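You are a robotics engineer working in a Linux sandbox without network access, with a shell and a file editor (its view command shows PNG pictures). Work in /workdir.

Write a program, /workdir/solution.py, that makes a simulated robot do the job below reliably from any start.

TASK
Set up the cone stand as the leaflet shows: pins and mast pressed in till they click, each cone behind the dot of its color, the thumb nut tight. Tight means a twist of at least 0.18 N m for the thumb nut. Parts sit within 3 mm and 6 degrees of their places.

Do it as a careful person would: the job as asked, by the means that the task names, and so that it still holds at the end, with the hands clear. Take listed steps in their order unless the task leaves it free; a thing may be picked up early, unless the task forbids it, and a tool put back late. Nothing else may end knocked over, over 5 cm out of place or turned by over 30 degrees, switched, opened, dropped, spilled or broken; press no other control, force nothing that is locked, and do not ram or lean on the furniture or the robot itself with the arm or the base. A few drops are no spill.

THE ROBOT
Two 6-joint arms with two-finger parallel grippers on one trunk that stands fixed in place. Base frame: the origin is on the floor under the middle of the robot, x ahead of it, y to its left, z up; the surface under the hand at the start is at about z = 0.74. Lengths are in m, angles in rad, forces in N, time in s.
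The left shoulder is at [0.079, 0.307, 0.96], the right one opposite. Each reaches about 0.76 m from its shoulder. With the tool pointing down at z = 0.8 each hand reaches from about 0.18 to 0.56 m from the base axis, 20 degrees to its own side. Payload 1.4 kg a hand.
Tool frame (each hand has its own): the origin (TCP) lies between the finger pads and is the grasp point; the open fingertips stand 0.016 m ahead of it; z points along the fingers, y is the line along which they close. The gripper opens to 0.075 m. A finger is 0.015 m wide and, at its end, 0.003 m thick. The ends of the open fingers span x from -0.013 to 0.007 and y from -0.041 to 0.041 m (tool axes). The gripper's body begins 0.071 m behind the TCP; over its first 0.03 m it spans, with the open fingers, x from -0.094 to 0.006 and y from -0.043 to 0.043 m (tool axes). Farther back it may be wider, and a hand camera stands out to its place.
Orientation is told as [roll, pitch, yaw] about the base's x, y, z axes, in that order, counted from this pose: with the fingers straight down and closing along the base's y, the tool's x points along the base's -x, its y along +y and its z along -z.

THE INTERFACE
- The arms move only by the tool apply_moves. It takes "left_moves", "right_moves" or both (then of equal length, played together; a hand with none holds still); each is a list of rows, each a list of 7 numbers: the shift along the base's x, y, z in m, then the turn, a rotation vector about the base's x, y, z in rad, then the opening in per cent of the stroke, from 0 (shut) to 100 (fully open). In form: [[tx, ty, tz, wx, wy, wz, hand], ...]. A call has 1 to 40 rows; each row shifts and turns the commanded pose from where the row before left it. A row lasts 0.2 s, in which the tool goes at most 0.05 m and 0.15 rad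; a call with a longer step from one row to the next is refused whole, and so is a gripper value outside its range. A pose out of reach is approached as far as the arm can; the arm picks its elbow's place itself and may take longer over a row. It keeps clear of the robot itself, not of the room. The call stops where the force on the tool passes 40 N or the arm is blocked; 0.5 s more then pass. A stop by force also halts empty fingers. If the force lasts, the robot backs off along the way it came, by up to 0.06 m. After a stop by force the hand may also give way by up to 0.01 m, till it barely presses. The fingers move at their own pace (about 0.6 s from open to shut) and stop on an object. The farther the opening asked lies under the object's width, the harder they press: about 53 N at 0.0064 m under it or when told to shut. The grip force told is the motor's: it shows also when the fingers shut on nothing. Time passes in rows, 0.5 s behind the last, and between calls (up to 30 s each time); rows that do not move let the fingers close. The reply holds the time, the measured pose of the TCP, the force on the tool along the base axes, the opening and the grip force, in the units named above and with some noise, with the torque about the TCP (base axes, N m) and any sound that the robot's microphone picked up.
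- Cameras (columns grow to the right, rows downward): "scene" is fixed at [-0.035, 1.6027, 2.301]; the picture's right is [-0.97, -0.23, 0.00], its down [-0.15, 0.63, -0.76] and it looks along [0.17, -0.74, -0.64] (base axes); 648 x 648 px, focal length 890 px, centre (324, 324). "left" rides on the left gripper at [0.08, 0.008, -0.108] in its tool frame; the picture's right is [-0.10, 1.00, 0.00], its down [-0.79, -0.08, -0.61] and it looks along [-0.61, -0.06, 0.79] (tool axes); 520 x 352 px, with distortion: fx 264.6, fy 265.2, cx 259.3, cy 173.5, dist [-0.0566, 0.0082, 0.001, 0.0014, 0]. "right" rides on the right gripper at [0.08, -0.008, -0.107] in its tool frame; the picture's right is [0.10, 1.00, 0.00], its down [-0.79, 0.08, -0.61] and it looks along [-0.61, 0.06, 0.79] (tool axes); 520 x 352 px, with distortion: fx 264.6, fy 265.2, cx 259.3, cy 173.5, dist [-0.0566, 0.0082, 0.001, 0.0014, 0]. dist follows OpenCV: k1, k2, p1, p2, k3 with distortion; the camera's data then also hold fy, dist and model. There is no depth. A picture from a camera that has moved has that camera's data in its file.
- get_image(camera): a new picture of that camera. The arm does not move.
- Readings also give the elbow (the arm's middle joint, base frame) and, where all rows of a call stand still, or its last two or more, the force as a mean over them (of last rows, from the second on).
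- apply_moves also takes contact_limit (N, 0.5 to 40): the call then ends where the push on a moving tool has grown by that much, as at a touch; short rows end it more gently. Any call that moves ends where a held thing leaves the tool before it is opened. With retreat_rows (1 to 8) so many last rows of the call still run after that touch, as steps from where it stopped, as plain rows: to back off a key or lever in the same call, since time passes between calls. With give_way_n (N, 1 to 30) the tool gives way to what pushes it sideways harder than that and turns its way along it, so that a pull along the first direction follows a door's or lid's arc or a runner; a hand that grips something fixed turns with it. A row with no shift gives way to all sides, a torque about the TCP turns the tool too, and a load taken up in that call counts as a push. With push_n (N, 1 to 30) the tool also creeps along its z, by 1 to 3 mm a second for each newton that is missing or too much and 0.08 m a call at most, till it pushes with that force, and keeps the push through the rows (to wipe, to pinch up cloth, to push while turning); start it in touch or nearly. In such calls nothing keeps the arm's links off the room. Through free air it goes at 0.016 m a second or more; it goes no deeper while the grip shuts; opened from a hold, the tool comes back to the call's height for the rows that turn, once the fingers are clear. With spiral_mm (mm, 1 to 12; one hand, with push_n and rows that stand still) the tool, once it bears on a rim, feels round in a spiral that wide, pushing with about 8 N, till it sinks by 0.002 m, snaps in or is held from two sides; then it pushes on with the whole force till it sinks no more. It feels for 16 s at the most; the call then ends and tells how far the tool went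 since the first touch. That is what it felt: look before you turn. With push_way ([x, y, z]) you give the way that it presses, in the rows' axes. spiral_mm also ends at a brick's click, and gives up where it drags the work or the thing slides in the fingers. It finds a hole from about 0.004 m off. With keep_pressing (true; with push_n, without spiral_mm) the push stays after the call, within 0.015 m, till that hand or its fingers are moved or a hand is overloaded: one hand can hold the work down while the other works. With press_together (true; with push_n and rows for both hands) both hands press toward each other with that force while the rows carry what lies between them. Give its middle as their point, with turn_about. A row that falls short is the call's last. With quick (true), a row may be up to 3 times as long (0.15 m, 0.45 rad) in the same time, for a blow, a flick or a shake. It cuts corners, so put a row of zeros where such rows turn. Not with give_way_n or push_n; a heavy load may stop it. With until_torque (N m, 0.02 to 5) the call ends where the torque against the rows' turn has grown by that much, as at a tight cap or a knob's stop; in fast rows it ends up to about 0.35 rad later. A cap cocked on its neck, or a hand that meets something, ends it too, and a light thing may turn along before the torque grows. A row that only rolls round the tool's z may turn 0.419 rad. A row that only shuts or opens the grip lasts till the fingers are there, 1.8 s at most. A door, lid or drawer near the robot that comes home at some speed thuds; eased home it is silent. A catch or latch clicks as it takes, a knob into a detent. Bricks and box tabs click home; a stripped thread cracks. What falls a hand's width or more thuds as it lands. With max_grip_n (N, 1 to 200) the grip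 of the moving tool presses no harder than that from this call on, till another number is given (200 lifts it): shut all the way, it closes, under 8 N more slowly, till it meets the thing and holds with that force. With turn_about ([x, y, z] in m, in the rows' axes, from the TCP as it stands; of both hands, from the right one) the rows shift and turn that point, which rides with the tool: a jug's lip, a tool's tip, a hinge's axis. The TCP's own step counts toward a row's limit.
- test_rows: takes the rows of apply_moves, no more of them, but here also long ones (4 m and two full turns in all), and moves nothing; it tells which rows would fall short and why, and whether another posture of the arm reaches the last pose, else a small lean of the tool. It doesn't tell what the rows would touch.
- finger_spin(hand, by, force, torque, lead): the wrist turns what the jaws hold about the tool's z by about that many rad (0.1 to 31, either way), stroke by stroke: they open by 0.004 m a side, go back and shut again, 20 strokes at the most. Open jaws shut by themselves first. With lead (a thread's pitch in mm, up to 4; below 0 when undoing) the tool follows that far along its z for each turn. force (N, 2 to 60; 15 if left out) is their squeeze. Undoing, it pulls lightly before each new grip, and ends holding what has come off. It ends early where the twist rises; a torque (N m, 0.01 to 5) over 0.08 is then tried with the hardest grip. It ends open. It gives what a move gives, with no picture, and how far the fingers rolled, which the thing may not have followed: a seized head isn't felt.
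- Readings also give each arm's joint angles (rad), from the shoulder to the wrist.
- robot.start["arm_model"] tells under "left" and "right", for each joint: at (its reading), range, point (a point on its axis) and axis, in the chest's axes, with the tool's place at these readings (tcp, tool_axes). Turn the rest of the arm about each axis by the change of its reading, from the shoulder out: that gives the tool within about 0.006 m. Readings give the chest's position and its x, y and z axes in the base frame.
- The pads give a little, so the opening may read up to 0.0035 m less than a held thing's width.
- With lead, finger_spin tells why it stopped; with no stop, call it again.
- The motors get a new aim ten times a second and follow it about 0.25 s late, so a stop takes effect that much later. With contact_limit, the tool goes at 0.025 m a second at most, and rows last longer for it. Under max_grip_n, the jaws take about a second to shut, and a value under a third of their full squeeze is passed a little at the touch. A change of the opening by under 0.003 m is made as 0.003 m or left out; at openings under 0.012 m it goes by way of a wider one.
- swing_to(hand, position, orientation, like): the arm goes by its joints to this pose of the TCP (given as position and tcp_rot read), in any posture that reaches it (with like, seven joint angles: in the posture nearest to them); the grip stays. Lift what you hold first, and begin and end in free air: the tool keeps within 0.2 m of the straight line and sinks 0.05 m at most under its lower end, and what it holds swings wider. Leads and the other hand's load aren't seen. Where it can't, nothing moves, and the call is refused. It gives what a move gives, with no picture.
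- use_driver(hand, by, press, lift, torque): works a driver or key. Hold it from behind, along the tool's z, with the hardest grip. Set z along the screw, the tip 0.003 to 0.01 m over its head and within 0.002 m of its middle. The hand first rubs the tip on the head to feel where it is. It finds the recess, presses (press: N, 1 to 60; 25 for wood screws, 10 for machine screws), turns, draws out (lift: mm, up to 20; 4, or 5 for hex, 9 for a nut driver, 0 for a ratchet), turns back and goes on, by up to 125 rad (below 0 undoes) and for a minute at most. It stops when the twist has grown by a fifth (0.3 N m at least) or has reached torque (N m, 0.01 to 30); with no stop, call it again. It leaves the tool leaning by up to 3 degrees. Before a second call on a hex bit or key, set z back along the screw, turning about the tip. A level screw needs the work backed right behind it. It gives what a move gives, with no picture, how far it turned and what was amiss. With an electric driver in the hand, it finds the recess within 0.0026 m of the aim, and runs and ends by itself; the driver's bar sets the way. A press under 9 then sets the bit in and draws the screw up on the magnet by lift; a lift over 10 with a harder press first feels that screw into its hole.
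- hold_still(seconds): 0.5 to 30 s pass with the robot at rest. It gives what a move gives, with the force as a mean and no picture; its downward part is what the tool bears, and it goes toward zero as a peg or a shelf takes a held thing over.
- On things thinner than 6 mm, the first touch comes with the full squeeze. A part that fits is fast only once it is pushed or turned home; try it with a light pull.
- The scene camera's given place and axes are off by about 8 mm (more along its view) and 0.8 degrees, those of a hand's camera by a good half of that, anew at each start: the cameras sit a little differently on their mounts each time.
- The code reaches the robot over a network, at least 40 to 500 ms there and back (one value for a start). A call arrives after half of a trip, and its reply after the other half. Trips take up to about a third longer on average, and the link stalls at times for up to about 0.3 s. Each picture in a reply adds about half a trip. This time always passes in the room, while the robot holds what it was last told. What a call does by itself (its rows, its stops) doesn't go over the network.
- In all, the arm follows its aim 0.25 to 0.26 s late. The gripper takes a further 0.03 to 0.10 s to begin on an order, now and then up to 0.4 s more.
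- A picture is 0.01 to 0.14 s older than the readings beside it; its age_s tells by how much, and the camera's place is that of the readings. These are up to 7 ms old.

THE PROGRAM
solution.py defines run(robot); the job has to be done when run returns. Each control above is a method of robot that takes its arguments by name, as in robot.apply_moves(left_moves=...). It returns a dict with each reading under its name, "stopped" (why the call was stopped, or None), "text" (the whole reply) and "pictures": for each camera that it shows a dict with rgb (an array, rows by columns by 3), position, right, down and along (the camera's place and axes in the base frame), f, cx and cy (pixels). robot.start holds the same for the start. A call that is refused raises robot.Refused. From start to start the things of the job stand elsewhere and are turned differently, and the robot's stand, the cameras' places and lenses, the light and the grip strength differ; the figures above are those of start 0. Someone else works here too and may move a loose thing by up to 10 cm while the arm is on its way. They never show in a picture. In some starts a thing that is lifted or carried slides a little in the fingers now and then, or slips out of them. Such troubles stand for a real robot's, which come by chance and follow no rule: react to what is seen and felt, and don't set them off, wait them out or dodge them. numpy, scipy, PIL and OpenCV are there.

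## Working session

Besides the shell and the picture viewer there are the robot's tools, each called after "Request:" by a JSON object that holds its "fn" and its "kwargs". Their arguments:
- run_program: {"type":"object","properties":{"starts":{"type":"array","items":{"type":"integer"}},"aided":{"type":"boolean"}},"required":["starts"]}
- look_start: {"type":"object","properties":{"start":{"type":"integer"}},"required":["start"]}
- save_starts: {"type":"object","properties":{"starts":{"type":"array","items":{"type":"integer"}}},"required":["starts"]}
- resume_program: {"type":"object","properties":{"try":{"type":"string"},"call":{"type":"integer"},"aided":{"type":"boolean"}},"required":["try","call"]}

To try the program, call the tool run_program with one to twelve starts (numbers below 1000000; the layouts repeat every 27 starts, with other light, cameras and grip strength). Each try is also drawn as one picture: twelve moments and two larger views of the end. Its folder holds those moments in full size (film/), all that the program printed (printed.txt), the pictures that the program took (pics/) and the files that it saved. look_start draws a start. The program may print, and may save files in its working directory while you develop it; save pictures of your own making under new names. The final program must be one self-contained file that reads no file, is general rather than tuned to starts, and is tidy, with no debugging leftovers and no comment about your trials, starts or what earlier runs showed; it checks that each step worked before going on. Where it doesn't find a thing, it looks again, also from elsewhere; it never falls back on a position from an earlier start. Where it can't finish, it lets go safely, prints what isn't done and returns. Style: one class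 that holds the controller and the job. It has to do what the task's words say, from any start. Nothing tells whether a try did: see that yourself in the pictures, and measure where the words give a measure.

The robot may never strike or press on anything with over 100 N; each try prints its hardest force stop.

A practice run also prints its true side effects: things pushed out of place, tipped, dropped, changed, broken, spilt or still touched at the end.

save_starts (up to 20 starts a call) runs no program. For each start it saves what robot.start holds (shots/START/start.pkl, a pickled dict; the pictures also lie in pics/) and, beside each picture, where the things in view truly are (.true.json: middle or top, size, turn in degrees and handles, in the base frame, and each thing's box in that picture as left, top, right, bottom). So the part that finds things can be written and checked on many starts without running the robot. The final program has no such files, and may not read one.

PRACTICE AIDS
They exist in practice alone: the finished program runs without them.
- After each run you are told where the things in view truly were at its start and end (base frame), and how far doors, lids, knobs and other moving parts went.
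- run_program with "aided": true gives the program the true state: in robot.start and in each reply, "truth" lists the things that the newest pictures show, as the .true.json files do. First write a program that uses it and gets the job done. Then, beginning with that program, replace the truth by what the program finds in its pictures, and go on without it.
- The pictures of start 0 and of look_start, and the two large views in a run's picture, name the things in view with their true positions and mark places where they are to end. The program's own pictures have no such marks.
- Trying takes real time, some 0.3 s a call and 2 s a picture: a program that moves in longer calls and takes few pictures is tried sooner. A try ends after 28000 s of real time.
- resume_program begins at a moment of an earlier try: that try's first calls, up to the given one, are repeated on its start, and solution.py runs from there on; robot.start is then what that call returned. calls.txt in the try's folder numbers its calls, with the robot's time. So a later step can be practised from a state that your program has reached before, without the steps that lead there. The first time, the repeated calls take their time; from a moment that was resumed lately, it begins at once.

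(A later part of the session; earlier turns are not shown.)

```bash
cd /workdir && cat src/d_*.py
```

```text
# ------------------------------------------------------------------------------- controller

TRUNK = [block(shift(0.08), 0.083, 0.46, 0.0, 0.78, 0.856), block(shift(-0.04), 0, 0, 0.07, 0.85, 1.6),
         *[block(shift(0.06, y), 0, 0, 0.06, 0.85, 1.0) for y in (-0.3, 0.3)]]
CHEST = np.array(list(itertools.product(np.linspace(0, 0.165, 12), np.linspace(-0.46, 0.46, 47), (0.78, 0.858))))
ROW_SHIFT, ROW_TURN = 0.038, 0.115
SIGHT = np.array([-math.sin(19 * DEG), 0, math.cos(19 * DEG)])   # past the fingers, tool axes
# Views from above as the left hand takes them: x, y, yaw and lean (degrees).
HIGH_VIEWS = [(0.37, 0.12, -15, 20), (0.30, 0.05, -80, 6), (0.30, 0.25, -70, 6), (0.30, 0.44, -65, 6),
              (0.40, 0.30, 0, 24), (0.36, 0.47, 15, 16), (0.30, 0.36, 75, 6), (0.30, 0.17, 60, 6)]
MORE_VIEWS = [(0.28, 0.30, 0, 2), (0.29, 0.10, -30, 3), (0.28, 0.52, 60, 8), (0.42, 0.2, 50, 20),
              (0.42, 0.42, -45, 20), (0.33, 0.0, -10, 14)]
GIVE = 0.35 * MM        # how far the readings sink for each newton that the hand presses with
ORDER = ('pin', 'holder', 'cone', 'mast', 'bar', 'nut')
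PITCH, STIFF, TIGHT = 1 * MM, 0.12, 0.26    # of the nut's thread; twists where it bears and where it is tight
NUT_CLEAR = 3.5 * MM    # the hand follows the nut no farther down than this above its seat
PULSE = np.array([0.35, 0.7, 1, 1, 1, 0.5, 0])       # shares of a push, one a row
ATTEMPTS = 8
OUT_OF_REACH = 'out of reach'
ROOMY, BARELY = 0.15, 0.01    # eases that are asked for as a rule, and as a last resort
TOOL_DOUBT = spread(*[1.2 * MM] * 3, *[0.004] * 3)   # what the calibration leaves open


class ConeStand:
    """Controls both arms and puts the stand together.  A step that fails raises RuntimeError."""

    def __init__(self, robot):
        self.robot = robot
        self.state = np.zeros(39)     # the errors of both arms, then the base's x, y and yaw
        self.doubt = block_diag(arm_doubt(-1), arm_doubt(1), np.eye(3))
        self.hands = [Record(name=name, side=side, span=slice(18 * k, 18 * k + 18), order=100.0,
                             load=None, mount=None, sample=None, cream=None, lag=JOINT_LAG, sag=np.zeros(6), adrift=False)
                      for k, (name, side) in enumerate((('left', -1), ('right', 1)))]
        self.take_readings(robot.start)
        for hand in self.hands:
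            hand.aim = hand.read
            hand.mount = inverse(hand.read) @ self.given_camera(robot.start['pictures'][hand.name])
        self.colours = None           # of the base's dots from left to right, once it is found
        self.base, self.rack = Part('base'), Part('rack')
        self.socket = Part('socket', parent=self.base, seat=pose(SOCKET * (1, 1, 0) + UP * BASE_TOP))
        self.mast = Part('mast', parent=self.rack, seat=RACK_SEATS['mast'][0])
        self.block, self.bar, self.nut = Part('block', parent=self.rack, seat=self.mast.seat), Part('bar'), Part('nut')
        self.parts = [self.base, self.socket, self.rack, self.block,
                      *[Part('pin', parent=self.rack, seat=seat) for seat in RACK_SEATS['pin']],
                      self.mast, *[Part('cone', colour) for colour in SPOTS if colour != 'dark'], self.bar,
                      *[Part('holder') for _ in range(4)], self.nut]
        self.ceiling = TABLE + 0.2    # all that is not yet surveyed is taken to be lower than this
        self.bare = self.tray = self.field = None    # maps of the ground; the field is where a steel rod would stand out
        self.levels = np.full(CELLS.shape[:2], (TABLE + TRAY) / 2)
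        self.clutter, self.rims = [], []
        self.places = []
        self.least = ROOMY            # the least ease that a plan has to have
        self.failures = []            # hands and poses of grasps that have failed
        self.depth = 0.395            # how far ahead the base may stand
        self.clicked, self.stops, self.pulls = False, 0, 0

    def note(self, *words):
        pass

    # ---- readings and commands

    def take_readings(self, reply):
        for hand in self.hands:
            rotation = Rotation.from_euler('xyz', reply[hand.name + '_tcp_rot']).as_matrix()
            hand.read = pose(reply[hand.name + '_position'], rotation @ FINGERS_DOWN)
            hand.q = np.delete(reply[hand.name + '_joint angles'], 2)
            hand.opening = reply[hand.name + '_opening']
            hand.force = np.array(reply[hand.name + '_ft_force'])
            hand.torque = np.array(reply[hand.name + '_ft_torque'])

    @staticmethod
    def given_camera(picture):
        axes = np.c_[picture['right'], picture['down'], picture['along']]
        return pose(picture['position'], Rotation.from_matrix(axes).as_matrix())

    def other(self, hand):
        return self.hands[hand is self.hands[0]]

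    def tool(self, hand, q=None):
        """The tool's true pose, now or at given joint readings."""
        return true_tool(hand.side, self.state[hand.span], hand.q if q is None else q)

    def joints(self, hand, tool):
        return read_joints(hand.side, self.state[hand.span], tool)

    def joints_for(self, hand, tool):
        q = self.joints(hand, tool)
        if joint_room(q) < -0.035:
            raise RuntimeError(f'a pose is out of the {hand.name} arm\'s reach')
        return q

    def send(self, hand, path, quick=False):
        """Commands a row for each set of joint angles, or more where the step would be too long.

        Returns why the arm was stopped, or None.
        """
        aims = [hand.aim]
        for q in path:
            step = gap(aims[-1], forward(hand.side, np.clip(q, JOINT_LOW + 0.003, JOINT_HIGH - 0.003))[0])
            count = int(max(norm(step[:3]) / 0.049, norm(step[3:]) / 0.148) / (3 if quick else 1)) + 1
            aims += [aims[-1] @ nudge(step * (k + 1) / count) for k in range(count)]
        rows = [[*(place_of(b) - place_of(a)).tolist(), *turn_of(b @ inverse(a)).tolist(), float(hand.order)]
                for a, b in zip(aims, aims[1:])]
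        for first in range(0, len(rows), 40):
            stop = self.apply(hand, rows[first:first + 40], aims[first:first + 41], quick=quick)
            if stop:
                return stop
        return None

    def apply(self, hand, rows, aims, **options):
        return self.digest(self.robot.apply_moves(**{hand.name + '_moves': rows}, **options), hand, aims)

    def digest(self, reply, hand, aims):
        """Takes in the reply to a move along some aims, and returns why it was stopped or None.

        A row that falls short leaves the aim part of the way along it.  A stop resets both arms' aims.
        """
        self.take_readings(reply)
        self.listen(reply)
        hand.aim, short = aims[-1], OUT_OF_REACH in reply['text']
        if short:
            told = re.search(r'row (\d+): .*?short by ([\d.]+) m and ([\d.]+) rad', reply['text'])
            hand.aim, hand.adrift = hand.read, True
            if told and int(told[1]) < len(aims):
                start, end = aims[int(told[1]) - 1:int(told[1]) + 1]
                step = gap(start, end)
                missing = (3 * float(told[2]) + float(told[3])) / (3 * norm(step[:3]) + norm(step[3:]) + 1e-6)
                hand.aim = start @ nudge(step * max(0.0, 1 - missing))
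        stops = max([self.stops, *map(int, re.findall(r'stops so far: (\d+)', reply['text']))])
        for each in self.hands if reply['stopped'] or stops > self.stops else ():
            each.aim, each.adrift = each.read, True
        self.stops = stops
        return reply['stopped'] or (OUT_OF_REACH if short else None)

    def listen(self, reply):
        """Keeps track of whether a part has clicked in, and not popped out again."""
        for row in reply['text'].split('\n'):
            for sound in re.findall('snap|click|pop', row) if row.startswith('heard') else ():
                self.clicked = sound != 'pop'

    def stay(self, hand, rows=1, **options):
        self.apply(hand, [[0.0] * 6 + [float(hand.order)]] * rows, [hand.aim], **options)

    def open_to(self, hand, width):
        """Opens the fingers; from a hold, the arm first ceases to strain against it."""
        if hand.order == 0:
            self.send(hand, [hand.q + hand.sag])
        hand.order = 100 * min(1.0, width / STROKE)
        self.stay(hand)

    def shut(self, hand, force):
        hand.order = 0.0
        self.stay(hand, 3, max_grip_n=force)

    def aimed_joints(self, hand):
        q = backward(hand.side, hand.aim)
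        return hand.q if q is None else q

    def leg(self, hand, start, end, pace=1.0):
        """Joint angles, one set a row, along a straight line in joint space."""
        frames = [forward(hand.side, q)[0] for q in np.linspace(start, end, 9)]
        steps = np.array([gap(a, b) for a, b in zip(frames, frames[1:])])
        rows = 8 * max(norm(steps[:, :3]).max() / ROW_SHIFT, norm(steps[:, 3:]).max() / ROW_TURN)
        return list(np.linspace(start, end, int(rows / pace) + 2)[1:])

    def straight(self, hand, start, end, step):
        """Joint angles, one set a row, along a straight line of the tool."""
        move, twist = place_of(end) - place_of(start), turn_of(end @ inverse(start))
        count = int(max(norm(move) / step, norm(twist) / (3 * step))) + 1
        return [self.joints_for(hand, pose(place_of(start) + share * move, turn(share * twist) @ start[:3, :3]))
                for share in np.linspace(0, 1, count + 1)[1:]]

    def droop(self, hand, q):
        """How far the joints hang behind their command, by the arm's own sag and by its load."""
        if hand.load is None:
            return hand.sag
        return hand.sag + lead_for(hand.side, q, place_of(forward(hand.side, q)[0]), UP * GRIPS[hand.load.kind].weight)

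    def follow(self, hand, path, pushes=None, quick=False):
        """Takes the joints along a path, with the command ahead of them by their lag and their droop.

        Both are learnt in free air.  In touch with something, pushes gives each row's further lead,
        and what may have stopped the arm is returned.
        """
        lead, aims = np.clip(self.aimed_joints(hand) - hand.q - self.droop(hand, hand.q), -hand.lag, hand.lag), []
        for before, q in zip([hand.q] + path, path):
            lead = np.clip(lead + 8 * (q - before), -hand.lag, hand.lag)
            aims.append(q + lead + self.droop(hand, q))
        distance = norm(path[-1] - hand.q)
        stop = self.send(hand, aims if pushes is None else np.add(aims, pushes), quick)
        if pushes is not None and stop == OUT_OF_REACH:
            self.send(hand, aims[-1:])
        self.check_hold(hand)
        if pushes is None:
            if stop:
                raise RuntimeError(f'the {hand.name} arm was stopped ({stop})')
            miss = np.clip(path[-1] - hand.q, -0.03, 0.03) * (abs(lead) == hand.lag)
            hand.sag = np.clip(hand.sag + (0.7 if distance > 0.4 else 0.5) * miss, -0.05, 0.05)
            hand.lag = np.clip(hand.lag + 0.1 * miss * np.sign(lead), 0.5 * JOINT_LAG, 1.6 * JOINT_LAG)
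        return stop

    def slide(self, hand, goal, step=0.012):
        """Moves the tool straight to a pose in free air."""
        self.follow(hand, self.straight(hand, self.tool(hand), goal, step))

    def stroke(self, hand, goal):
        """Lifts the tool and lowers it to a pose, every joint from the same side each time."""
        q, top = self.joints_for(hand, goal), shift(z=0.007) @ goal
        way = self.joints_for(hand, top) - q
        way = np.where(abs(way) > 0.004, np.sign(way), 1) * np.maximum(abs(way), 0.008)
        rise = shift(z=max(0.0, top[2, 3] - self.tool(hand)[2, 3])) @ self.tool(hand)
        self.follow(hand, self.straight(hand, self.tool(hand), rise, 0.006) + self.straight(hand, rise, top, 0.012)[:-1]
                    + [q + share * way for share in (1, 1, 0.6, 0.25, 0)])

    def bear(self, hand, goal, point, forces, wiggle=0.0, quick=False):
        """Moves toward a pose while a point in the tool's frame pushes with one force a row."""
        path = self.straight(hand, self.tool(hand), goal, 0.006)
        path += path[-1:] * (len(forces) - len(path))
        forces = [forces[0]] * (len(path) - len(forces)) + list(forces)
        return self.follow(hand, path, [lead_for(hand.side, path[-1], carry(goal, point), force)
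                                        + wiggle * hand.lag * (1, 1, -1, 1, 1, 1) * (-1) ** k * (k < len(path) - 1)
                                        for k, force in enumerate(forces)], quick)

    # ---- paths

    def part_blocks(self, without=()):
        """All parts that are known and not held."""
        return [piece for part in self.parts if part.frame is not None and part.hand is None
                and part not in without for piece in blocks_of(part)]

    def blocks(self, without=()):
        return TRUNK + self.clutter + self.part_blocks(without)

    def gauge(self, hand, others=None):
        """A function that tells the room round an arm at given joint angles.

        It counts the table, all known things, and the other arm now or at other joint angles.
        """
        other = self.other(hand)
        others = [other.q] if others is None else others
        blocks = np.array(self.blocks() + [floor(self.ceiling)])
        body = np.vstack([self.balls(other, q) for q in others])
        limbs = np.vstack([limb_balls(other.side, q) for q in others])

        def room(q):
            balls = self.balls(hand, q)
            return min(clearance(balls, blocks), apart(balls, body), apart(limb_balls(hand.side, q), limbs))

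        return room

    def balls(self, hand, q, opening=None, load=True):
        """Balls that fill the hand, its load and the forearm; the fingers come first."""
        errors = self.state[hand.span]
        flange, places, _ = forward(hand.side, q + joint_errors(errors, q))
        own = hand_balls(hand.opening if opening is None else opening)
        if load and hand.load is not None:
            own = np.vstack([own, balls_at(hand.load.grip, BALLS[hand.load.kind])])
        arm = np.c_[np.linspace(places[2], places[3], 5), np.full(5, 0.045)]
        return np.vstack([balls_at(flange @ nudge(errors[9:15]), own), arm]) + (*errors[15:], 0)

    def route(self, hand, start, goal):
        """Joint-space corners of a path that keeps clear of all known things, or None."""
        room_at = self.gauge(hand)
        ends = [(self.balls(hand, q), room_at(q)) for q in (start, goal)]

        def travelled(a, b):
            return norm(a[:, :3] - b[:, :3]).max()

        def clear(a, b):
            count = int(travelled(self.balls(hand, a), self.balls(hand, b)) / 0.015) + 2
            for share in sorted(np.linspace(0, 1, count), key=lambda s: abs(s - 0.5)):
                balls = self.balls(hand, a + share * (b - a))
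                need = min(0.025, *[room - 0.002 + 0.1 * travelled(balls, end) for end, room in ends])
                if room_at(a + share * (b - a)) < need:
                    return False
            return True

        def ways_out(q):
            tool = self.tool(hand, q)
            outward = unit((place_of(tool) - shoulder(hand.side)) * (1, 1, 0))
            corners = [self.joints(hand, pose(place_of(tool) + up * UP - back * outward,
                                              turn(lean * np.cross(outward, UP)) @ tool[:3, :3]))
                       for up in (0.04, 0.09, 0.15, 0.22) for back in (-0.06, 0.0, 0.05, 0.12)
                       for lean in (0.0, 0.4)]
            return [q] + [c for c in corners if joint_room(c) > 0.03 and clear(q, c)]

        if clear(start, goal):
            return [goal]
        pairs = [(a, b) for ups in [ways_out(goal)] for a in ways_out(start) for b in ups]
        for a, b in sorted(pairs, key=lambda p: norm(p[0] - start) + norm(p[1] - p[0]) + norm(goal - p[1])):
            if clear(a, b):
                return [q for q in (a, b) if q is not start and q is not goal] + [goal]
        return None

    def travel(self, hand, goal):
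        """Takes the tool to a pose through free air, by way of its rest if there is no shorter path."""
        end, rest = self.joints_for(hand, goal), self.joints_for(hand, rest_pose(hand.side))
        corners, path = self.route(hand, hand.q, end), []
        if corners is None:
            legs = self.route(hand, hand.q, rest), self.route(hand, rest, end)
            if None in legs:
                raise RuntimeError(f'no clear path for the {hand.name} arm')
            corners = legs[0] + legs[1]
        for a, b in zip([hand.q] + corners, corners):
            path += self.leg(hand, a, b, 0.85 if hand.load else 1.0) + [b]
        self.follow(hand, path)
        if hand.adrift:
            self.anchor(hand, end)

    def anchor(self, hand, q):
        """After a stop the commanded pose is only roughly known.  In free air, this sets it anew."""
        aim = forward(hand.side, q + self.droop(hand, q) - hand.sag)[0]
        angles = Rotation.from_matrix(aim[:3, :3] @ FINGERS_DOWN).as_euler('xyz')
        try:
            reply = self.robot.swing_to(hand=hand.name, position=place_of(aim).tolist(), orientation=angles.tolist(),
                                        like=np.insert(q, 2, 0).tolist())
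        except self.robot.Refused:
            return
        hand.sag, hand.adrift = np.zeros(6), False
        self.digest(reply, hand, [aim])

    def park(self, hand):
        """Takes a hand out of the way, and opens it if it is empty."""
        if norm(place_of(self.tool(hand) - rest_pose(hand.side))) > 0.04:
            self.travel(hand, rest_pose(hand.side))
        if hand.load is None and hand.order < 100:
            self.open_to(hand, STROKE)

    # ---- cameras and calibration

    def look(self, hand):
        """A picture of a hand's camera, with the chest and the grippers marked as hiding what is behind them."""
        reply = self.robot.get_image(camera=hand.name)
        self.listen(reply)
        shot = make_shot(reply['pictures'][hand.name], self.tool(hand) @ hand.mount)
        other = self.other(hand)
        shot.hand, shot.q, shot.opening, shot.other = hand, hand.q, hand.opening, (other, other.q, other.opening)
        self.mark_gripper(shot)
        return shot

    def mark_gripper(self, shot):
        shot.camera = self.tool(shot.hand, shot.q) @ shot.hand.mount
        shot.hidden[:] = 0
        chest = carry(inverse(shot.camera), CHEST)
        ahead = abs(chest[:, :2]).max(1) < 1.6 * chest[:, 2]
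        if ahead.any():
            cover(shot.hidden, shot, CHEST[ahead])
        for hand, q, opening in ((shot.hand, shot.q, shot.opening), shot.other):
            for piece in gripper_pieces(opening):
                corners = carry(self.tool(hand, q), piece)
                if hand is shot.hand or carry(inverse(shot.camera), corners)[:, 2].min() > 0.03:
                    cover(shot.hidden, shot, corners)

    def tie_camera(self, shot):
        """Finds the open fingers in a picture and so the camera's place on the hand."""
        hand, outline = shot.hand, finger_outline(shot.hand.side)
        view = shot, np.zeros_like(shot.hidden)
        start = best_shift([view], [self.tool(hand, shot.q)], outline, grid(MM, 0.015, 0.015, 0.015))
        fit = fit_outline(view, outline, start, spread(*[0.005] * 3, *[0.006] * 3))
        if fit.share > 0.7:
            hand.mount, hand.sample = inverse(fit.frame) @ shot.camera, shot
            self.mark_gripper(shot)

    def put(self, part, frame):
        """Notes where a part is, and with it all that sits in it."""
        part.frame = frame
        if frame is not None:
            part.last = place_of(frame)
        for child in self.parts:
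            if child.parent is part:
                self.put(child, None if frame is None else frame @ child.seat)

    def lodge(self, part, place, height):
        """Notes that a part rests at a place, so far above its seat."""
        part.parent, part.seat = place.parent, place.seat @ shift(z=height)
        self.put(part, place_frame(place) @ shift(z=height))

    def forget(self, part):
        """Notes that a part, or the rack that holds it, is not where it was."""
        if part.parent is self.rack:
            part = self.rack
        self.put(part, part.frame)
        self.put(part, None)
        part.parent = part.place = None
        part.done = False

    def masked(self, shot, subject=None):
        """The shot's mask with the known parts added that may hide the subject (None: any)."""
        hidden, eye = shot.hidden.copy(), place_of(shot.camera)
        loose = subject is not None and not subject.hand and subject.parent in (None, self.rack)
        for part in self.parts:
            if part.frame is None or part is subject or part in (self.base, self.socket) and not loose:
                continue
            frame = self.tool(part.hand) @ part.grip if part.hand else part.frame
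            corners = carry(frame, HULLS[part.kind])
            if subject is not None and not part.hand and part.parent is not subject and (
                    corners[:, 2].max() < subject.frame[2, 3] + 0.008 or part is subject.parent
                    or norm(frame[:2, 3] - eye[:2]) > norm(subject.middle[:2] - eye[:2]) - 0.01):
                continue
            if carry(inverse(shot.camera), corners)[:, 2].min() > 0.01:
                cover(hidden, shot, corners, 3)
        return hidden

    def see_base(self, shot):
        """The base's pose as this picture shows it, or None.  It also improves the calibration."""
        view, fit = (shot, self.masked(shot)), None
        if self.colours:
            start = best_shift([view], [self.base.frame], base_outline, grid(MM, 0.008, 0.008, 0))
            fit = fit_outline(view, base_outline, start, spread(0.004, 0.004, 0.002, 0.006, 0.006, 0.02))
        if fit is None or fit.share < 0.75 or fit.hits < 60:
            found = find_base(shot, self.colours)
            if found is None:
                return None
            if self.colours is None:
                self.state[-3:] = *found.frame[:2, 3], heading(found.frame)
            fit = fit_outline(view, base_outline, found.frame, spread(*[0.008] * 3, *[0.03] * 3))
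            if fit.share < 0.65 or fit.hits < 60:
                return None
            self.colours = found.colours
        seen = inverse(shot.camera) @ fit.frame
        self.learn(shot, seen, fit.doubt)
        self.mark_gripper(shot)
        pixels = project(shot, carry(shot.camera @ seen, PLAIN))
        plain = in_view(shot, pixels, view[1])
        if plain.sum() > 8:
            cream = np.median(sample(shot.smooth, pixels)[plain], 0)
            shot.hand.cream = cream if shot.hand.cream is None else 0.8 * shot.hand.cream + 0.2 * cream
        return shot.camera @ seen

    def learn(self, shot, seen, noise):
        """Kalman update of the arm's errors and the base's place from one sight of the base."""
        hand = shot.hand

        def miss(state):
            camera = true_tool(hand.side, state[hand.span], shot.q) @ hand.mount
            return gap(seen, inverse(camera) @ on_table(*state[-3:]))

        lever = transport(inverse(hand.mount @ seen))
        noise = 3 * noise + lever @ spread(*[0.7 * MM] * 3, *[0.003] * 3) @ lever.T
        for drift in (0.1 * MM, 0.05):
            doubt = self.doubt + spread(*[0] * 36, drift, drift, 5 * drift)
            state = self.state
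            for _ in range(3):
                off = miss(state)
                slopes = np.array([miss(state + 1e-5 * axis) - off for axis in np.eye(39)]).T / 1e-5
                surprise = off + slopes @ (self.state - state)
                weight = np.linalg.inv(slopes @ doubt @ slopes.T + noise)
                gain = doubt @ slopes.T @ weight
                state = self.state - gain @ surprise
            if surprise @ weight @ surprise < 25:
                self.state, self.doubt = state, doubt - gain @ slopes @ doubt
                break
        self.put(self.base, on_table(*self.state[-3:]))

    def view_poses(self, hand, target, distances, leans, turns, others=None):
        """Clear and reachable tool poses whose camera sees the target past the fingers."""
        room_at, away = self.gauge(hand, others), target - shoulder(hand.side)
        for distance, lean, angle in itertools.product(distances, leans, turns):
            tool = hand_pose(target, math.atan2(away[1], away[0]) + angle * DEG, lean * DEG)
            tool = tool @ pose(-place_of(hand.mount) - distance * SIGHT)
            q = self.joints(hand, tool)
            if joint_room(q) > 0.06 and room_at(q) > 0.025:
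                yield tool

    def foresee(self, hand, tool, others):
        """A shot from a pose, only to tell what the fingers and the other hand at given joint angles would hide."""
        shot, other = copy.copy(hand.sample), self.other(hand)
        shot.hand, shot.q, shot.opening, shot.other = hand, self.joints(hand, tool), STROKE, (other, others, other.opening)
        shot.hidden = shot.hidden.copy()
        self.mark_gripper(shot)
        return shot

    def high_view(self, hand, x, y, yaw, lean):
        """A picture from above everything; y and yaw are given as for the left hand."""
        self.travel(hand, hand_pose((x, -hand.side * y, 1.0), -hand.side * yaw * DEG, lean * DEG))
        return self.look(hand)

    def seek_base(self, hand):
        """Looks for the base from above; at first this also ties the camera to the open fingers."""
        self.park(self.other(hand))
        for view in ((0.34, 0.1, -20, 12), (0.28, 0.1, -20, 2), (0.37, 0.1, -20, 24), (0.35, 0.0, -20, 16),
                     (0.27, 0.0, -10, 8), (0.3, 0.2, -45, 10)):
            shot = self.high_view(hand, *view)
            if hand.sample is None:
                self.tie_camera(shot)
            if hand.sample and self.see_base(shot) is not None:
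                return
        raise RuntimeError(f'the {hand.name} camera does not find the base')

    def calibrate(self, hand, distances, count):
        """Looks at the base from several sides, and returns the shots."""
        views = [(tool, self.joints(hand, tool)) for tool in self.view_poses(
            hand, carry(self.base.frame, (-0.01, 0, BASE_TOP)), distances, (-5, 8, 20, 32), range(-60, 61, 20))]
        shots, used = [], []
        while views and len(shots) < count and len(used) < 2 * count:
            used.append(hand.q)
            self.travel(hand, max(views, key=lambda view: norm(np.array(used) - view[1]).min())[0])
            shot = self.look(hand)
            if self.see_base(shot) is not None:
                shots.append(shot)
        return shots
```

```bash
cd /workdir && cat src/e_*.py
```

```text
    # ---- finding the parts

    def survey(self):
        """Calibrates both arms, maps the ground and finds all parts."""
        for hand in self.hands:
            self.slide(hand, shift(z=1.01 - self.tool(hand)[2, 3]) @ self.tool(hand), 0.03)
        shots = []
        for hand in self.hands:
            self.seek_base(hand)
            shots += self.calibrate(hand, (0.36, 0.42, 0.48), 3)
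            for view in HIGH_VIEWS:
                shots.append(self.high_view(hand, *view))
                self.see_base(shots[-1])
        self.study(shots)
        self.find_lost()
        self.places, self.ceiling = self.all_places(), TRAY
        for hand in self.hands[::-1]:
            self.park(self.other(hand))
            self.calibrate(hand, (0.2, 0.25), 3)

    def study(self, shots):
        for shot in shots:
            self.mark_gripper(shot)
        for part in self.lost():
            self.identify(part, shots)
        views = [(shot, self.masked(shot)) for shot in shots]
        trays, self.bare, self.tray = ground_map(ground_colours(views), self.base.frame)
        self.levels = np.where(self.tray, TRAY, TABLE)
        self.rims = [floor(TABLE - 0.01)] + [rim for tray in trays for rim in rim_blocks(tray)]
        self.clutter = clutter_blocks(self.bare | self.tray, self.base.frame[0, 3] + 0.12)
        known = np.uint8(self.bare | self.tray | (norm(CELLS - self.base.frame[:2, 3]) < 0.16))
        self.field = cv2.erode(cv2.morphologyEx(known, cv2.MORPH_CLOSE, square(7)), square(5)) * (
            1 - cv2.dilate(tint_map(views, self.levels + 6 * MM, 'steel'), square(3)))

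    def ground(self, points):
        """The height of what is under some points: the base, a tray or the table."""
        local = (points[..., :2] - self.base.frame[:2, 3]) @ self.base.frame[:2, :2]
        return np.where((abs(local) < BASE_HALF).all(-1), TABLE + BASE_TOP, on_map(self.levels, points))

    def lost(self):
        return [part for part in self.parts if part.frame is None and part.parent is None]

    def find_lost(self):
        """Looks from above for the parts whose places are not known, nearest views first."""
        if not self.lost():
            return
        near, shots = self.lost()[0].last, []

        def distance(hand, view):
            x, y, yaw, lean = view
            ahead = 0.35 * math.tan((lean + 19) * DEG) - 0.1
            return math.hypot(x + ahead * math.cos(yaw * DEG) - near[0],
                              y + ahead * math.sin(yaw * DEG) + hand.side * near[1])

        for hand, view in sorted(itertools.product(self.hands, HIGH_VIEWS + MORE_VIEWS),
                                 key=lambda pair: distance(*pair))[:16]:
            self.park(self.other(hand))
            shots.append(self.high_view(hand, *view))
            if len(shots) % 2 == 0:
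                for part in self.lost():
                    last = part.last
                    self.identify(part, shots[-6:])
                    dropped = part.frame is not None and part.moves and (part.fallen or part is self.bar and not part.parent)
                    if dropped and not self.inspect(part):
                        self.field[norm(CELLS - part.middle[:2]) < 0.04] = 0
                        part.frame, part.last = None, last
                if not self.lost():
                    return
        raise RuntimeError(f'the {self.lost()[0].kind} is not found')

    def identify(self, part, shots):
        """Searches some shots for a lost part: on the whole table and, once it was handled, in the seats for it."""
        views, places, best, last = [(shot, self.masked(shot)) for shot in shots], [], (0.5, None, None), part.last
        if part.moves:
            places = [place for place in self.free_places(part.kind) if place.colour == part.colour] + self.rack_places(part)
        for place in places + [new_place(part.kind, None, frame) for frame in self.likely_frames(part, views)]:
            sure = best[0] > 0.75 and not lies(best[2])
            if not sure and (place.parent is None or place.parent.frame is not None):
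                part.parent, part.frame = place.parent, place_frame(place)
                fit = self.fit_resting(part, shots, 0.012 if place.parent is None else 0.002)
                if fit is not None and (share := fit.share - 0.15 * (place.parent is not None)) > best[0]:
                    best = share, place, fit.frame
        part.parent, part.frame, part.last = None, None, last
        _, place, frame = best
        if place is not None and place.parent is None:
            self.put(part, frame)
        elif place is not None:
            self.lodge(part, place, place.free)
            part.place = None if place.parent is self.rack else place

    def likely_frames(self, part, views):
        """Where the views suggest that a part stands or, once it was handled, has fallen over."""
        searches = []
        if part.kind in SECTIONS:
            searches.append((SECTIONS[part.kind], 1, [np.eye(4)] + [ON_EDGE] * (part is self.bar and part.moves > 0)))
        if part.kind in FALLEN and self.places and (part.colour or len(views) > 4):
            searches.append((FALLEN_SECTIONS[part.kind], 1 if part.colour else self.field,
                             [spin(yaw) @ FALLEN[part.kind] for yaw in (0, math.pi)]))
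        return [frame @ posture for (tint, *section), allowed, postures in searches
                for frame in likely_places(views, self.ground(CELLS), allowed, part.colour or tint, section)
                for posture in postures]

    def close_shots(self, part):
        """Pictures from three sides, each with as much of a part in view as can be."""
        options, shots = [], []
        for hand in self.hands:
            other = self.other(hand)
            rest = self.joints_for(other, rest_pose(other.side))
            for tool in self.view_poses(hand, part.middle, (0.2, 0.26, 0.33), (-5, 8, 20, 32, 44), range(-75, 76, 25), [rest]):
                shot = self.foresee(hand, tool, rest)
                options.append(Record(hand=hand, tool=tool, way=unit(place_of(shot.camera) - part.middle),
                                      worth=sight_of(shot, self.masked(shot, part), OUTLINES[part.kind], part.frame)))
        for option in sorted(options, key=lambda option: -option.worth):
            hand = option.hand
            if len(shots) < 3 and hand.load is None and all(
                    norm(unit(place_of(shot.camera) - part.middle) - option.way) > 0.45 for shot in shots):
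                self.park(self.other(hand))
                if self.route(hand, hand.q, self.joints(hand, option.tool)) is not None:
                    self.travel(hand, option.tool)
                    shots.append(self.look(hand))
        return shots

    def inspect(self, part):
        """Finds out from close by just how a dropped part lies, and tells whether it is there."""
        shots = self.close_shots(part)
        if not shots:
            return True
        fit = self.fit_dropped(part, shots)
        self.put(part, fit.frame)
        return np.mean(fit.shares) > 0.45

    def fit_dropped(self, part, shots):
        """Fits a part that may rest on something and lie either way round."""
        views, outline = [(shot, self.masked(shot, part)) for shot in shots], OUTLINES[part.kind]
        bar, flip, pivot = part is self.bar, part.rolled(math.pi), pose(part.middle)
        across, lever = unit(np.cross(part.frame[:3, 1 if bar else 2], UP)), transport(inverse(part.frame) @ pivot)
        slants = [pivot @ pose(rotation=turn(angle * DEG * across)) @ inverse(pivot)
                  for angle in (range(-4, 5, 2) if bar else range(-24, 25, 3))]
        fits = []
        for angles in (range(-45, 45, 15), range(45, 135, 15)) if bar else ((0,), (180,)):
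            frames = [slant @ part.frame @ part.rolled(angle * DEG) for slant in slants for angle in angles]
            start = best_shift(views, frames, outline, grid(2.5 * MM, 0.01, 0.01, 0.015))
            lever = transport(inverse(start) @ pivot)
            fits.append(self.fit_against_stand(part, start, lever @ spread(*[0.004] * 3, *[0.06] * 3) @ lever.T, shots, outline))
        fit = max(fits, key=lambda fit: np.mean(fit.shares))
        self.note('  inspect', part.kind, [np.round(fit.shares, 2).tolist() for fit in fits], evidence(fit.sights, np.eye(4), flip), evidence(fit.sights, flip, np.eye(4)))
        if part.kind != 'cone' and evidence(fit.sights, flip, np.eye(4)) > evidence(fit.sights, np.eye(4), flip):
            fit.frame = fit.frame @ flip
        return fit

    def rack_places(self, part):
        """The rack's empty seats for a part."""
        taken = [place_of(other.seat) for other in self.parts if other.kind == part.kind and other.parent is self.rack]
        return [new_place(part.kind, self.rack, seat, SUNK[part.kind, 'rack'], 0, 8, 1, 1.0)
                for seat in RACK_SEATS.get(part.kind, ())
                if self.rack.frame is not None and all(norm(place_of(seat) - other) > 0.02 for other in taken)]

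    def fit_resting(self, part, shots, reach):
        """Fits a part that is not held in its three best shots; None if none shows enough of it."""
        outline = outline_of(part)
        views = [(shot, self.masked(shot, part)) for shot in shots]
        sights = [sight_of(*view, outline, part.frame) for view in views]
        views = [views[k] for k in np.argsort(sights)[-3:] if sights[k] > max(12, 0.3 * max(sights))]
        if not views:
            return None
        tilt = 0.15 if part.parent is None and part.kind in ('holder', 'bar', 'nut') else 0.015
        starts = [part.frame @ part.rolled(roll) for roll in ((0, -0.4, 0.4) if part is self.bar and not part.parent else (0,))]
        offsets = grid(max(0.7 * MM, reach / 10), reach, reach, 0)
        doubt = spread(*np.minimum((0.005, 0.005, 0.003), 0.7 * reach), tilt, tilt, 0.06 if part.parent is None else 0.002)
        if lies(part.frame):    # one end may rest on something, which only several shots can tell
            lever = transport(inverse(part.frame) @ pose(part.middle))
            doubt = lever @ (doubt + spread(0, 0, 0.005, 0.1, 0.1, 0) * (len(views) > 1)) @ lever.T
        return max((fuse([match(view, outline, start, offsets, doubt) for view in views]) for start in starts),
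                   key=lambda fit: fit.share)

    def relocate(self, part, shot, reach):
        """Refits a part near where it was, and tells whether it is there; None if it is hidden.

        A slim part shows its distance badly, so what it stands in is fitted first.
        """
        if part.parent is self.rack and part.kind in RACK_SEATS:
            stand = self.block if part is self.mast else self.rack
            fit = self.fit_resting(stand, [shot], reach)
            self.note(fit.share if fit else 0)
            if fit is not None and fit.share > 0.5:
                self.put(self.rack, fit.frame @ inverse(stand.frame) @ self.rack.frame)
                reach = 0.0015
        fit = self.fit_resting(part, [shot], reach)
        if fit is None:
            return None
        if fit.share > 0.45 and not part.place:
            self.put(part, fit.frame)
        return bool(fit.share > 0.45)

    def check_surroundings(self, shot):
        """Raises if a loose part that should show in a shot has been moved."""
        moved = []
        for part in self.parts:
            if part.kind not in SECTIONS or part.frame is None or part.parent or part.hand:
                continue
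            if not 0.03 < carry(inverse(shot.camera), place_of(part.frame))[2] < 0.35:
                continue
            _, pixels, normals, _ = trace(shot, part.frame, outline_of(part))
            pixels = pixels - 5 * normals
            seen = in_view(shot, pixels, self.masked(shot, part))
            if seen.sum() > 25 and seen.mean() > 0.4:
                tinted = sample(tint_mask(shot, part.colour or SECTIONS[part.kind][0]), pixels)[seen].mean()
                if tinted < 0.35 and self.relocate(part, shot, 0.012) is False:
                    moved.append(part)
        for part in moved:
            self.forget(part)
        if moved:
            raise RuntimeError(f'the {moved[0].kind} has been moved')

    # ---- measuring a held part

    def landmarks(self, shot, subject, lever):
        """Sights of the base and of the other parts fixed to it; lever(frame) gives their levers."""
        sights = [sighting(shot, self.masked(shot), base_outline, self.base.frame, lever(self.base.frame))]
        done = [part for part in self.parts if part.done]
        for part in [self.socket] + done:
            covered = any(other.kind == 'cone' and norm(other.frame[:2, 3] - part.frame[:2, 3]) < 0.01 for other in done)
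            if part.kind in ('socket', 'pin', 'mast', 'bar') and part is not subject and not covered:
                sights.append(sighting(shot, self.masked(shot, part), outline_of(part), part.frame, lever(part.frame)))
        return [sight for sight in sights if sight_of(shot, sight.hidden, sight.outline, sight.frame) > 1]

    def fit_against_stand(self, part, frame, doubt, shots, outline):
        """Fits a part along with the stand in some shots, whose cameras are each a little off.

        The unknowns are six-vectors: the part's move, then each shot's tool's error.  A held part
        shares the error of the last shot, which is its own hand's.
        """
        count, tools = len(shots), [self.tool(shot.hand, shot.q) for shot in shots]

        def lever(index, at, by):
            return np.kron(np.eye(count + 1)[index], transport(inverse(at) @ by))

        own = lever(0, frame, frame)
        whole = own + lever(count, frame, tools[-1]) if part.hand else own
        sights, marks = [], []
        for k, (shot, tool) in enumerate(zip(shots, tools), 1):
            hidden = shot.hidden if shot.hand is part.hand else self.masked(shot, part)
            sights.append(sighting(shot, hidden, outline, frame, whole - lever(k, frame, tool)))
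            marks += self.landmarks(shot, part, lambda at: -lever(k, at, tool))
        step, after = adjust(sights + marks, block_diag(doubt, *[TOOL_DOUBT] * count))
        return Record(frame=frame @ nudge(whole @ step), step=step[:6], doubt=after[:6, :6], sights=sights, marks=marks,
                      shares=[sight.share for sight in sights if sight.count > 12] or [0.0])

    def fit_held(self, part, shots, outline):
        """Fits a held part where it was held, and also seeks it as having slid or turned in the fingers."""
        tool, lever, slim = self.tool(part.hand), transport(inverse(part.hold)), part.kind in RACK_SEATS
        roll, pitch = (0.01, 0.03) if slim else (0.04, 0.05)
        loose = lever @ spread(0.002, 0.001, 0.003, roll, pitch, roll) @ lever.T
        start = tool @ part.hold
        fit = self.fit_against_stand(part, start, loose if part.doubt is None else part.doubt + 0.1 * loose, shots, outline)
        if slim or min(fit.shares) < 0.8:
            holds = [part.hold] + [hold for hold in part.holds if norm(gap(hold, part.hold)[3:]) > 6 * DEG]
            frames = [tool @ about_y(angle * DEG) @ hold for hold in holds for angle in range(-24, 25, 2)]
            axis = fit.frame[:3, 2]
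            offsets = np.array([aside * np.cross(tool[:3, 1], axis) + along * axis for aside in range(-6, 7)
                                for along in np.arange(-45 if slim else -18, 18.1, 1.5)]) * MM
            views = [(shot, shot.hidden if shot.hand is part.hand else self.masked(shot, part)) for shot in shots]
            slid = best_shift(views, frames, outline, offsets)
            wide = self.fit_against_stand(part, slid, loose, shots, outline)
            self.note('   wide', np.round(fit.shares, 2).tolist(), np.round(wide.shares, 2).tolist(), gap(fit.frame, wide.frame) * ((1000,) * 3 + (57,) * 3))
            margin = 0.04 if slim and gap(fit.frame, wide.frame)[2] < -8 * MM else 0.1
            if np.mean(wide.shares) > np.mean(fit.shares) + margin:
                fit, start = wide, slid
        if max(fit.shares) > 0.6:
            part.hold = inverse(tool) @ start @ nudge(fit.step)
            part.doubt = 2 * fit.doubt if len(shots) > 1 else part.doubt
        return fit

    def measure(self, part, place=None, lookouts=(), most=1):
        """Measures a held part against its place, with its own camera and from the nearest lookouts."""
        hand, witness, shots, sunk = part.hand, self.other(part.hand), [], -1
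        for lookout in sorted(lookouts, key=lambda tool: norm(gap(self.tool(witness), tool)))[:most]:
            if norm(gap(self.tool(witness), lookout)[:3]) > 0.02:
                self.travel(witness, lookout)
            shots.append(self.look(witness))
        self.check_hold(hand)
        shots.append(self.look(hand))
        if place is not None and place.parent is not None:
            for shot in shots:
                self.see_base(shot)
            for shot in shots:
                self.mark_gripper(shot)
            if part.kind in RACK_SEATS:
                sunk = place.entry - self.height(part, place)
        part.frame = self.tool(hand) @ part.grip
        fit = self.fit_held(part, shots, outline_of(part, sunk))
        count, hits = sum(mark.count for mark in fit.marks), sum(mark.hits for mark in fit.marks)
        self.note('measure', part.kind, np.round(fit.shares, 2).tolist(), f'marks {hits}/{count}', 'grip', gap(part.frame, fit.frame) * ((1000,) * 3 + (57,) * 3))
        if place is not None and place.parent is not None and count > 60 and hits < 0.4 * count:
            raise RuntimeError('the stand does not show where it was')
        if max(fit.shares) < 0.4:
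            raise RuntimeError(f'the {part.kind} does not show in the fingers')
        part.frame, part.grip = fit.frame, inverse(self.tool(hand)) @ fit.frame

    def lookouts(self, part, place, seated):
        """Poses for the other hand from which its camera sees a held part, its place and the base; and their worth."""
        if not place.lookouts:
            return [], math.inf
        hand, witness = part.hand, self.other(part.hand)
        meeting = carry(place_frame(place), UP * place.entry)
        target = meeting - UP * min(0.08, 0.45 * max(0.0, meeting[2] - TABLE - 0.09))
        hover = self.joints_for(hand, shift(z=place.entry + 3 * MM) @ seated)
        arm = [hover] + [q for tool in (shift(z=place.entry + 0.035) @ seated, seated, seated @ shift(z=-0.05))
                         if (q := self.joints(hand, tool)) is not None]
        blocks = self.part_blocks([self.base, self.socket, place.parent, self.mast])
        balls, options = self.balls(hand, hover, load=part is self.bar), []
        for tool in self.view_poses(witness, target, (0.19, 0.23, 0.27, 0.32, 0.38), (5, 17, 28, 38, 46),
                                    range(-90, 91, 10), arm):
            eye = place_of(tool @ witness.mount)
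            ray = np.c_[np.linspace(target, eye, 36)[2:29], np.zeros(27)]
            if min(clearance(ray, blocks), apart(ray, balls)) > 0.004:
                way, shot = unit(eye - meeting), self.foresee(witness, tool, hover)
                base, held = (in_view(shot, trace(shot, *subject)[1]) for subject in (
                    (self.base.frame, base_outline), (self.tool(hand, hover) @ part.grip, OUTLINES[part.kind])))
                shown = 0.2 * (base.mean() + held.mean()) + 0.4 * min(1.0, held.sum() / 25)
                options.append(Record(tool=tool, way=way, cost=norm(eye - meeting) + 0.3 * way[2] - shown))
        own = [carry(self.tool(hand, hover), place_of(hand.mount)) - meeting] * (place.lookouts == 1)

        def worth(chosen):
            ways = [math.atan2(way[1], way[0]) for way in own + [option.way for option in chosen]]
            crossing = abs(math.sin(ways[0] - ways[1])) if len(ways) == 2 else 0.0
            return min(0.8, crossing) - sum(option.cost for option in chosen)

        while True:
            best = max(itertools.combinations(options, min(place.lookouts, len(options))), key=worth)
            barred = [option.way for option in best
                      if self.route(witness, witness.q, self.joints(witness, option.tool)) is None]
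            if not barred:
                return [option.tool for option in best], worth(best)
            options = [option for option in options if norm(option.way - barred[0]) > 0.1]
```

```bash
cd /workdir && cat src/f_*.py
```

```text
    # ---- planning a grasp

    def grasp_pose(self, part, way):
        """The tool's pose for taking a part.

        A way gives the hand's azimuth in the part's frame, its lean, its roll, the share of the part's
        tilt that it follows, and how far past the part's middle it grips.
        """
        spec, stance = GRIPS[part.kind], part.frame @ part.stance
        tipped, tilt = np.cross(UP, stance[:3, 2]), tilt_of(stance)
        level = turn(-unit(tipped) * tilt * (1 - way.follow * (tilt > 5 * DEG)))
        frame = pose(carry(stance @ spin(way.azimuth), (way.past, 0, spec.height)), level @ stance[:3, :3])
        tool = frame @ spin(way.azimuth) @ about_x(way.roll) @ hand_pose((0, 0, 0), 0, way.lean) @ shift(z=-spec.ahead)
        tips = balls_at(tool, hand_balls(part.wide)[:FINGER_BALLS])
        up, low = frame[:3, 2], TABLE + 2 * MM
        if part.fallen:
            up, low = UP, min(self.ground(place_of(frame)), frame[2, 3] - FALLEN_SECTIONS[part.kind][1] * MM)
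        return pose(up * max(0.0, low - (tips[:, 2] - tips[:, 3]).min())) @ tool

    def ease(self, hand, tools, opening, others, own, least=None):
        """Up to 1: how much room the joints and the hand have at all of some poses; 0 if too little.

        Only the gripper's body has to keep clear of the blocks called own.
        """
        poses, least = [], least or self.least
        for tool in tools:
            poses.append(self.joints(hand, tool))
            if joint_room(poses[-1]) < 0.25 * least:
                return 0.0
        worst = 1.0
        for q in poses:
            balls = self.balls(hand, q, opening, False)
            worst = min(worst, joint_room(q) / 0.2, clearance(balls, others) / 0.015,
                        clearance(balls[FINGER_BALLS:], own) / 0.015)
            if balls[0, 0] < 0.33:    # the robot keeps off its own body by its readings
                worst = min(worst, clearance(balls_at(forward(hand.side, q)[0], hand_balls(opening)), TRUNK) / 0.015 - 0.33)
            if worst < least:
                return 0.0
        return worst * (1 - 0.04 * abs(poses[0][5]) - 0.1 * abs(poses[0][4] - math.pi / 2))

    def surroundings(self, part, place=None):
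        """The blocks of other things, and those of a part and of what it sits in or goes into."""
        parent = part.parent if place is None else place.parent
        spot = (part.frame if place is None else place_frame(place))[:2, 3]
        near = [p for p in self.parts if p is part or p.frame is not None and parent is not None and (
            p is self.base is parent or p.kind != 'rack' and norm(p.frame[:2, 3] - spot) < 0.01)]
        if place is None and parent is None and self.ground(carry(part.frame, UP * GRIPS[part.kind].height)) > RIM:
            near.append(self.base)
        own = [piece for p in near if p is not part or place is None for piece in blocks_of(p)]
        return np.array(self.blocks(near)), np.array([floor(TRAY - 0.004)] + self.rims + own)

    def taking(self, hand, part, way, others, own, least=None):
        """The ease of a grasp; it is less near a tray's rim, out of the camera's sight, or like one that failed."""
        spec, tool = GRIPS[part.kind], self.grasp_pose(part, way)
        tools = [tool, shift(z=spec.lift) @ tool, tool @ shift(z=-0.045), tool @ shift(z=-0.09)]
        raised = (tool[2, 3] - carry(part.frame, UP * spec.height)[2]) * part.fallen
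        ease = 0.0 if raised > 0.011 else self.ease(hand, tools, part.wide, others, own, least) * (1 - 10 * raised)
        if ease == 0:
            return ease
        if tool[2, 3] < RIM + 0.04:
            tips = np.vstack([balls_at(tool, hand_balls(width)[:FINGER_BALLS]) for width in (part.wide, spec.width)])
            ease *= np.clip(0.6 + clearance(tips, self.rims) / 0.01, 0.25, 1)
        for start, loss in ((tools[2], 0.8), (tools[3], 0.4)) if tool[0, 3] < 0.3 else ():
            if clearance(np.linspace([*place_of(start @ hand.mount), 0], [*place_of(tool), 0], 16), TRUNK) < 0.003:
                ease *= loss
        misses = [gap(failed, tool) for other, failed in self.failures if other is hand]
        return ease * 0.3 ** sum(norm(miss[:3]) < 0.02 and norm(miss[3:]) < 12 * DEG for miss in misses)

    def styles(self, part, fetching):
        """Each hand's name with each lean and offset that it may hold a part with."""
        grips = [(lean, 0) for lean in GRIPS[part.kind].leans] + FETCHING.get(part.kind, []) * fetching
        if part.fallen:
            grips = [(lean, 0) for lean in RIGHTING + LEVEL * fetching]
        return [(hand.name, *grip) for hand in self.hands for grip in grips]

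    def takings(self, part, fetching=False):
        """For each style: the ease of the best way to take a part, and that way."""
        spec, blocks, tilt, found = GRIPS[part.kind], self.surroundings(part), tilt_of(part.frame @ part.stance), {}
        fits = [(1, 0)] + [(0.5, 0), (0, 0)] * (tilt > 5 * DEG and not part.fallen)
        fits += [(1, roll) for roll in (-9, 9, -17, 17) + (-24, 24) * fetching if part.parent is None]
        for name, lean, past in self.styles(part, fetching):
            hand, best = self.hands[name == 'right'], (0.0, None)
            for follow, roll in fits:
                worth = 1 - (abs(roll) + (1 - follow) * tilt / DEG) / 30
                for azimuth in spec.azimuths if worth > best[0] else ():
                    way = Record(azimuth=azimuth * DEG, lean=lean * DEG, follow=follow, roll=roll * DEG, past=past * MM)
                    best = max(best, (worth * self.taking(hand, part, way, *blocks), way), key=lambda pair: pair[0])
            found[name, lean, past] = best
        return found

    def settings(self, hand, part, grip, place):
        """The ease of setting a part down at a place, for each turn about the place's z."""
        spec, blocks, eases = GRIPS[part.kind], self.surroundings(part, place), {}
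        for angle in spec.turns:
            tool = place_frame(place) @ spin(angle * DEG) @ inverse(grip)
            tools = [tool, shift(z=place.entry + HOVER) @ tool, tool @ shift(z=-0.05)]
            askew = abs(tool[2, 1]) > (0.15 if lies(place.seat) else 0.85)
            eases[angle] = 0.0 if askew else self.ease(hand, tools, spec.width + 0.014, *blocks)
        return eases

    @staticmethod
    def widest_stroke(eases):
        """The longest run of turns (degrees, lowest and highest) that are all easy."""
        runs = [list(run) for easy, run in itertools.groupby(range(-360, 360, 15), lambda a: eases[a % 360] > 0.35)
                if easy]
        longest = max(runs, key=len, default=[0])
        return longest[0], longest[-1]

    def leaving(self, part, place):
        """A function that tells, for a style, the ease of the best way to set a part down at a place."""
        return functools.lru_cache(None)(lambda name, *grip: max(
            self.settings(self.hands[name == 'right'], part, plain_grip(part, *grip), place).values()))

    def softness(self, hand, tool, point):
        """How far the command has to lead for each newton that a point is pressed down with."""
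        q = self.joints_for(hand, tool)
        pressing = q + lead_for(hand.side, q, point, -UP)
        return norm(place_of(forward(hand.side, pressing)[0]) - place_of(forward(hand.side, q)[0]))

    def firm_plan(self, part):
        """The grasp of a part in its place that presses it best, or turns it farthest at a stroke."""
        plans = []
        for (name, lean, _), (ease, way) in self.takings(part).items():
            hand = self.hands[name == 'right']
            if ease > 0 and part is self.nut:
                low, high = self.widest_stroke(self.settings(hand, part, plain_grip(part, lean), part.place))
                middle = Record(azimuth=(low + high) / 2 * DEG, lean=lean * DEG, follow=1, roll=0, past=0)
                way = middle if self.taking(hand, part, middle, *self.surroundings(part)) else way
                ease = min(ease, 0.5) * min(high - low, 165) / 165 * (1 - 0.012 * lean)
            elif ease > 0:
                ease = min(ease, 0.5) * MM / self.softness(hand, self.grasp_pose(part, way), place_of(part.frame))
            plans.append(Record(part=part, hand=hand, way=way, ease=ease))
        best = max(plans, key=lambda plan: plan.ease)
        if best.ease == 0:
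            raise RuntimeError(f'there is no way to fasten the {part.kind}')
        return best

    def pair_up(self, part, place, takings, leaving):
        """The best plan that takes a part to a place; its ease is 0 if there is none."""
        def ease(style):
            _, lean, past = style
            worth = max(0.4, 1 - 0.012 * abs(lean - GRIPS[part.kind].leans[0])) * (0.85 - 0.003 * abs(past) if past else 1)
            return takings[style][0] and min(takings[style][0], leaving(*style)) * worth

        style = max(takings, key=ease)
        return Record(part=part, place=place, hand=self.hands[style[0] == 'right'], way=takings[style][1], ease=ease(style))

    def next_plan(self, parts, places):
        """Shares places out among parts and chooses what to do first: far places before near ones."""
        takings = [self.takings(part) for part in parts]
        leavings = [self.leaving(parts[0], place) for place in places]
        table = [[self.pair_up(part, place, taking, leaving) for place, leaving in zip(places, leavings)]
                 for part, taking in zip(parts, takings)]
        choices = [[row[k] for row, k in zip(table, order)] for order in itertools.permutations(range(len(places)))]
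        plans = max((plans for plans in choices if all(p.part.colour == p.place.colour for p in plans)),
                    key=lambda plans: sum(math.log(plan.ease + 0.01) for plan in plans))
        return max(plans, key=lambda plan: (
            min(plan.ease, 0.4), round(norm(place_of(place_frame(plan.place)) - shoulder(plan.hand.side)), 2),
            plan.ease))

    def spare_places(self, part, keep_out=()):
        """Places on the ground where a part can be set down: standing, lying as it fell, or tipped to right itself."""
        seats = [] if part.kind in RACK_SEATS or part.overturned else self.free_seats(part, np.eye(4), keep_out)[:20]
        for yaw in (0, 90, 180, 270) if lies(part.frame) else ():
            seats += self.free_seats(part, spin(yaw * DEG) @ FALLEN.get(part.kind, TIPPED), keep_out)[:5]
        return [new_place(part.kind, None, seat) for seat in seats]

    def free_seats(self, part, posture, keep_out):
        """Poses on free, level ground for a part in a posture, the best first."""
        half = abs(carry(posture, HULLS[part.kind]))[:, :2].max(0)
        reach = np.int32(np.minimum(half + 0.008, 0.75 * half + 0.015) / CELL) * 2 + 1
        blocks, spots = np.array(self.clutter + self.part_blocks([part]) + list(keep_out)), []
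        for ground, height in ((self.bare, TABLE), (self.tray, TRAY)):
            level = cv2.erode(np.uint8(ground), np.ones(reach, np.uint8))[::3, ::3] > 0
            for x, y in CELLS[::3, ::3][level]:
                away = math.hypot(x - 0.06, abs(y) - 0.3)
                if 0.24 < away < 0.55:
                    room = clearance(balls_at(shift(x, y, height) @ posture, BALLS[part.kind]), blocks)
                    if room > 0.012:
                        spots.append((abs(away - 0.36) + 0.25 * abs(y) + 0.2 * norm(part.frame[:2, 3] - (x, y))
                                      - 4 * min(room, 0.045), x, y, height))
        chosen = []
        for _, *spot in sorted(spots):
            if all(math.dist(spot, other) > 0.045 for other in chosen):
                chosen.append(spot)
        return [shift(*spot) @ posture for spot in chosen]

    def spare_place(self, part):
        """Where a held part can be put down for now; as a last resort, just where it was taken."""
        places = self.rack_places(part) + self.spare_places(part) + [new_place(part.kind, None, part.origin @ part.grip)]
        for self.least, place in itertools.product((ROOMY, BARELY), places):
            if max(self.settings(part.hand, part, part.grip, place).values()) > 0:
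                return place
        raise RuntimeError(f'there is no place to put the {part.kind} down')

    def spare_plan(self, part, places, keep_out=()):
        """A plan that sets a part down on the ground, from where it can reach one of its places; or None."""
        takings = {style: taking for style, taking in self.takings(part, True).items() if taking[0] > 0}
        onward = [self.leaving(part, place) for place in places]
        origin, best = part.frame, None
        for place in self.spare_places(part, keep_out) if takings else ():
            plan = self.pair_up(part, place, takings, self.leaving(part, place))
            if plan.ease > (best.ease if best else 0) and places and not part.overturned:
                part.frame = place.seat
                again = self.takings(part)
                plan.ease = min(plan.ease, max(self.pair_up(part, None, again, leaving).ease for leaving in onward))
                part.frame = origin
            if best is None or plan.ease > best.ease:
                best = plan
            if best.ease > 0.55:
                break
        return best if best and best.ease > 0 else None

    def clearing_plan(self, part):
        """A plan that takes away what keeps the hands from a part, or None.  The mast waits in its socket."""
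        near = [other for other in self.parts if other is not part and other.kind in ORDER[1:] and not other.place
                and other.moves < 3 and norm(other.frame[:2, 3] - part.frame[:2, 3]) < 0.25]
        for other in sorted(near, key=lambda other: norm(other.frame[:2, 3] - part.frame[:2, 3])):
            frame, other.frame = other.frame, None
            helps = any(ease for ease, _ in self.takings(part, True).values())
            other.frame = frame
            if helps:
                plan = (self.next_plan([other], self.free_places('mast')) if other is self.mast
                        else self.spare_plan(other, [], [block(part.frame, 0, 0, 0.14, TABLE, TABLE + 0.1)]))
                if plan and plan.ease > 0:
                    return plan
        return None

    def best_move(self, parts, places):
        """The plan for the next of some parts, or for a move that makes it easier."""
        plan = self.next_plan(parts, places)
        if plan.ease < 0.35 and plan.part.moves < 2 or plan.ease == 0 and plan.part.moves < 6:
            spare = self.spare_plan(plan.part, [place for place in places if place.colour == plan.part.colour])
            if spare and spare.ease > 1.4 * plan.ease:
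                return spare
        return plan if plan.ease > 0 else self.clearing_plan(plan.part) or plan
```

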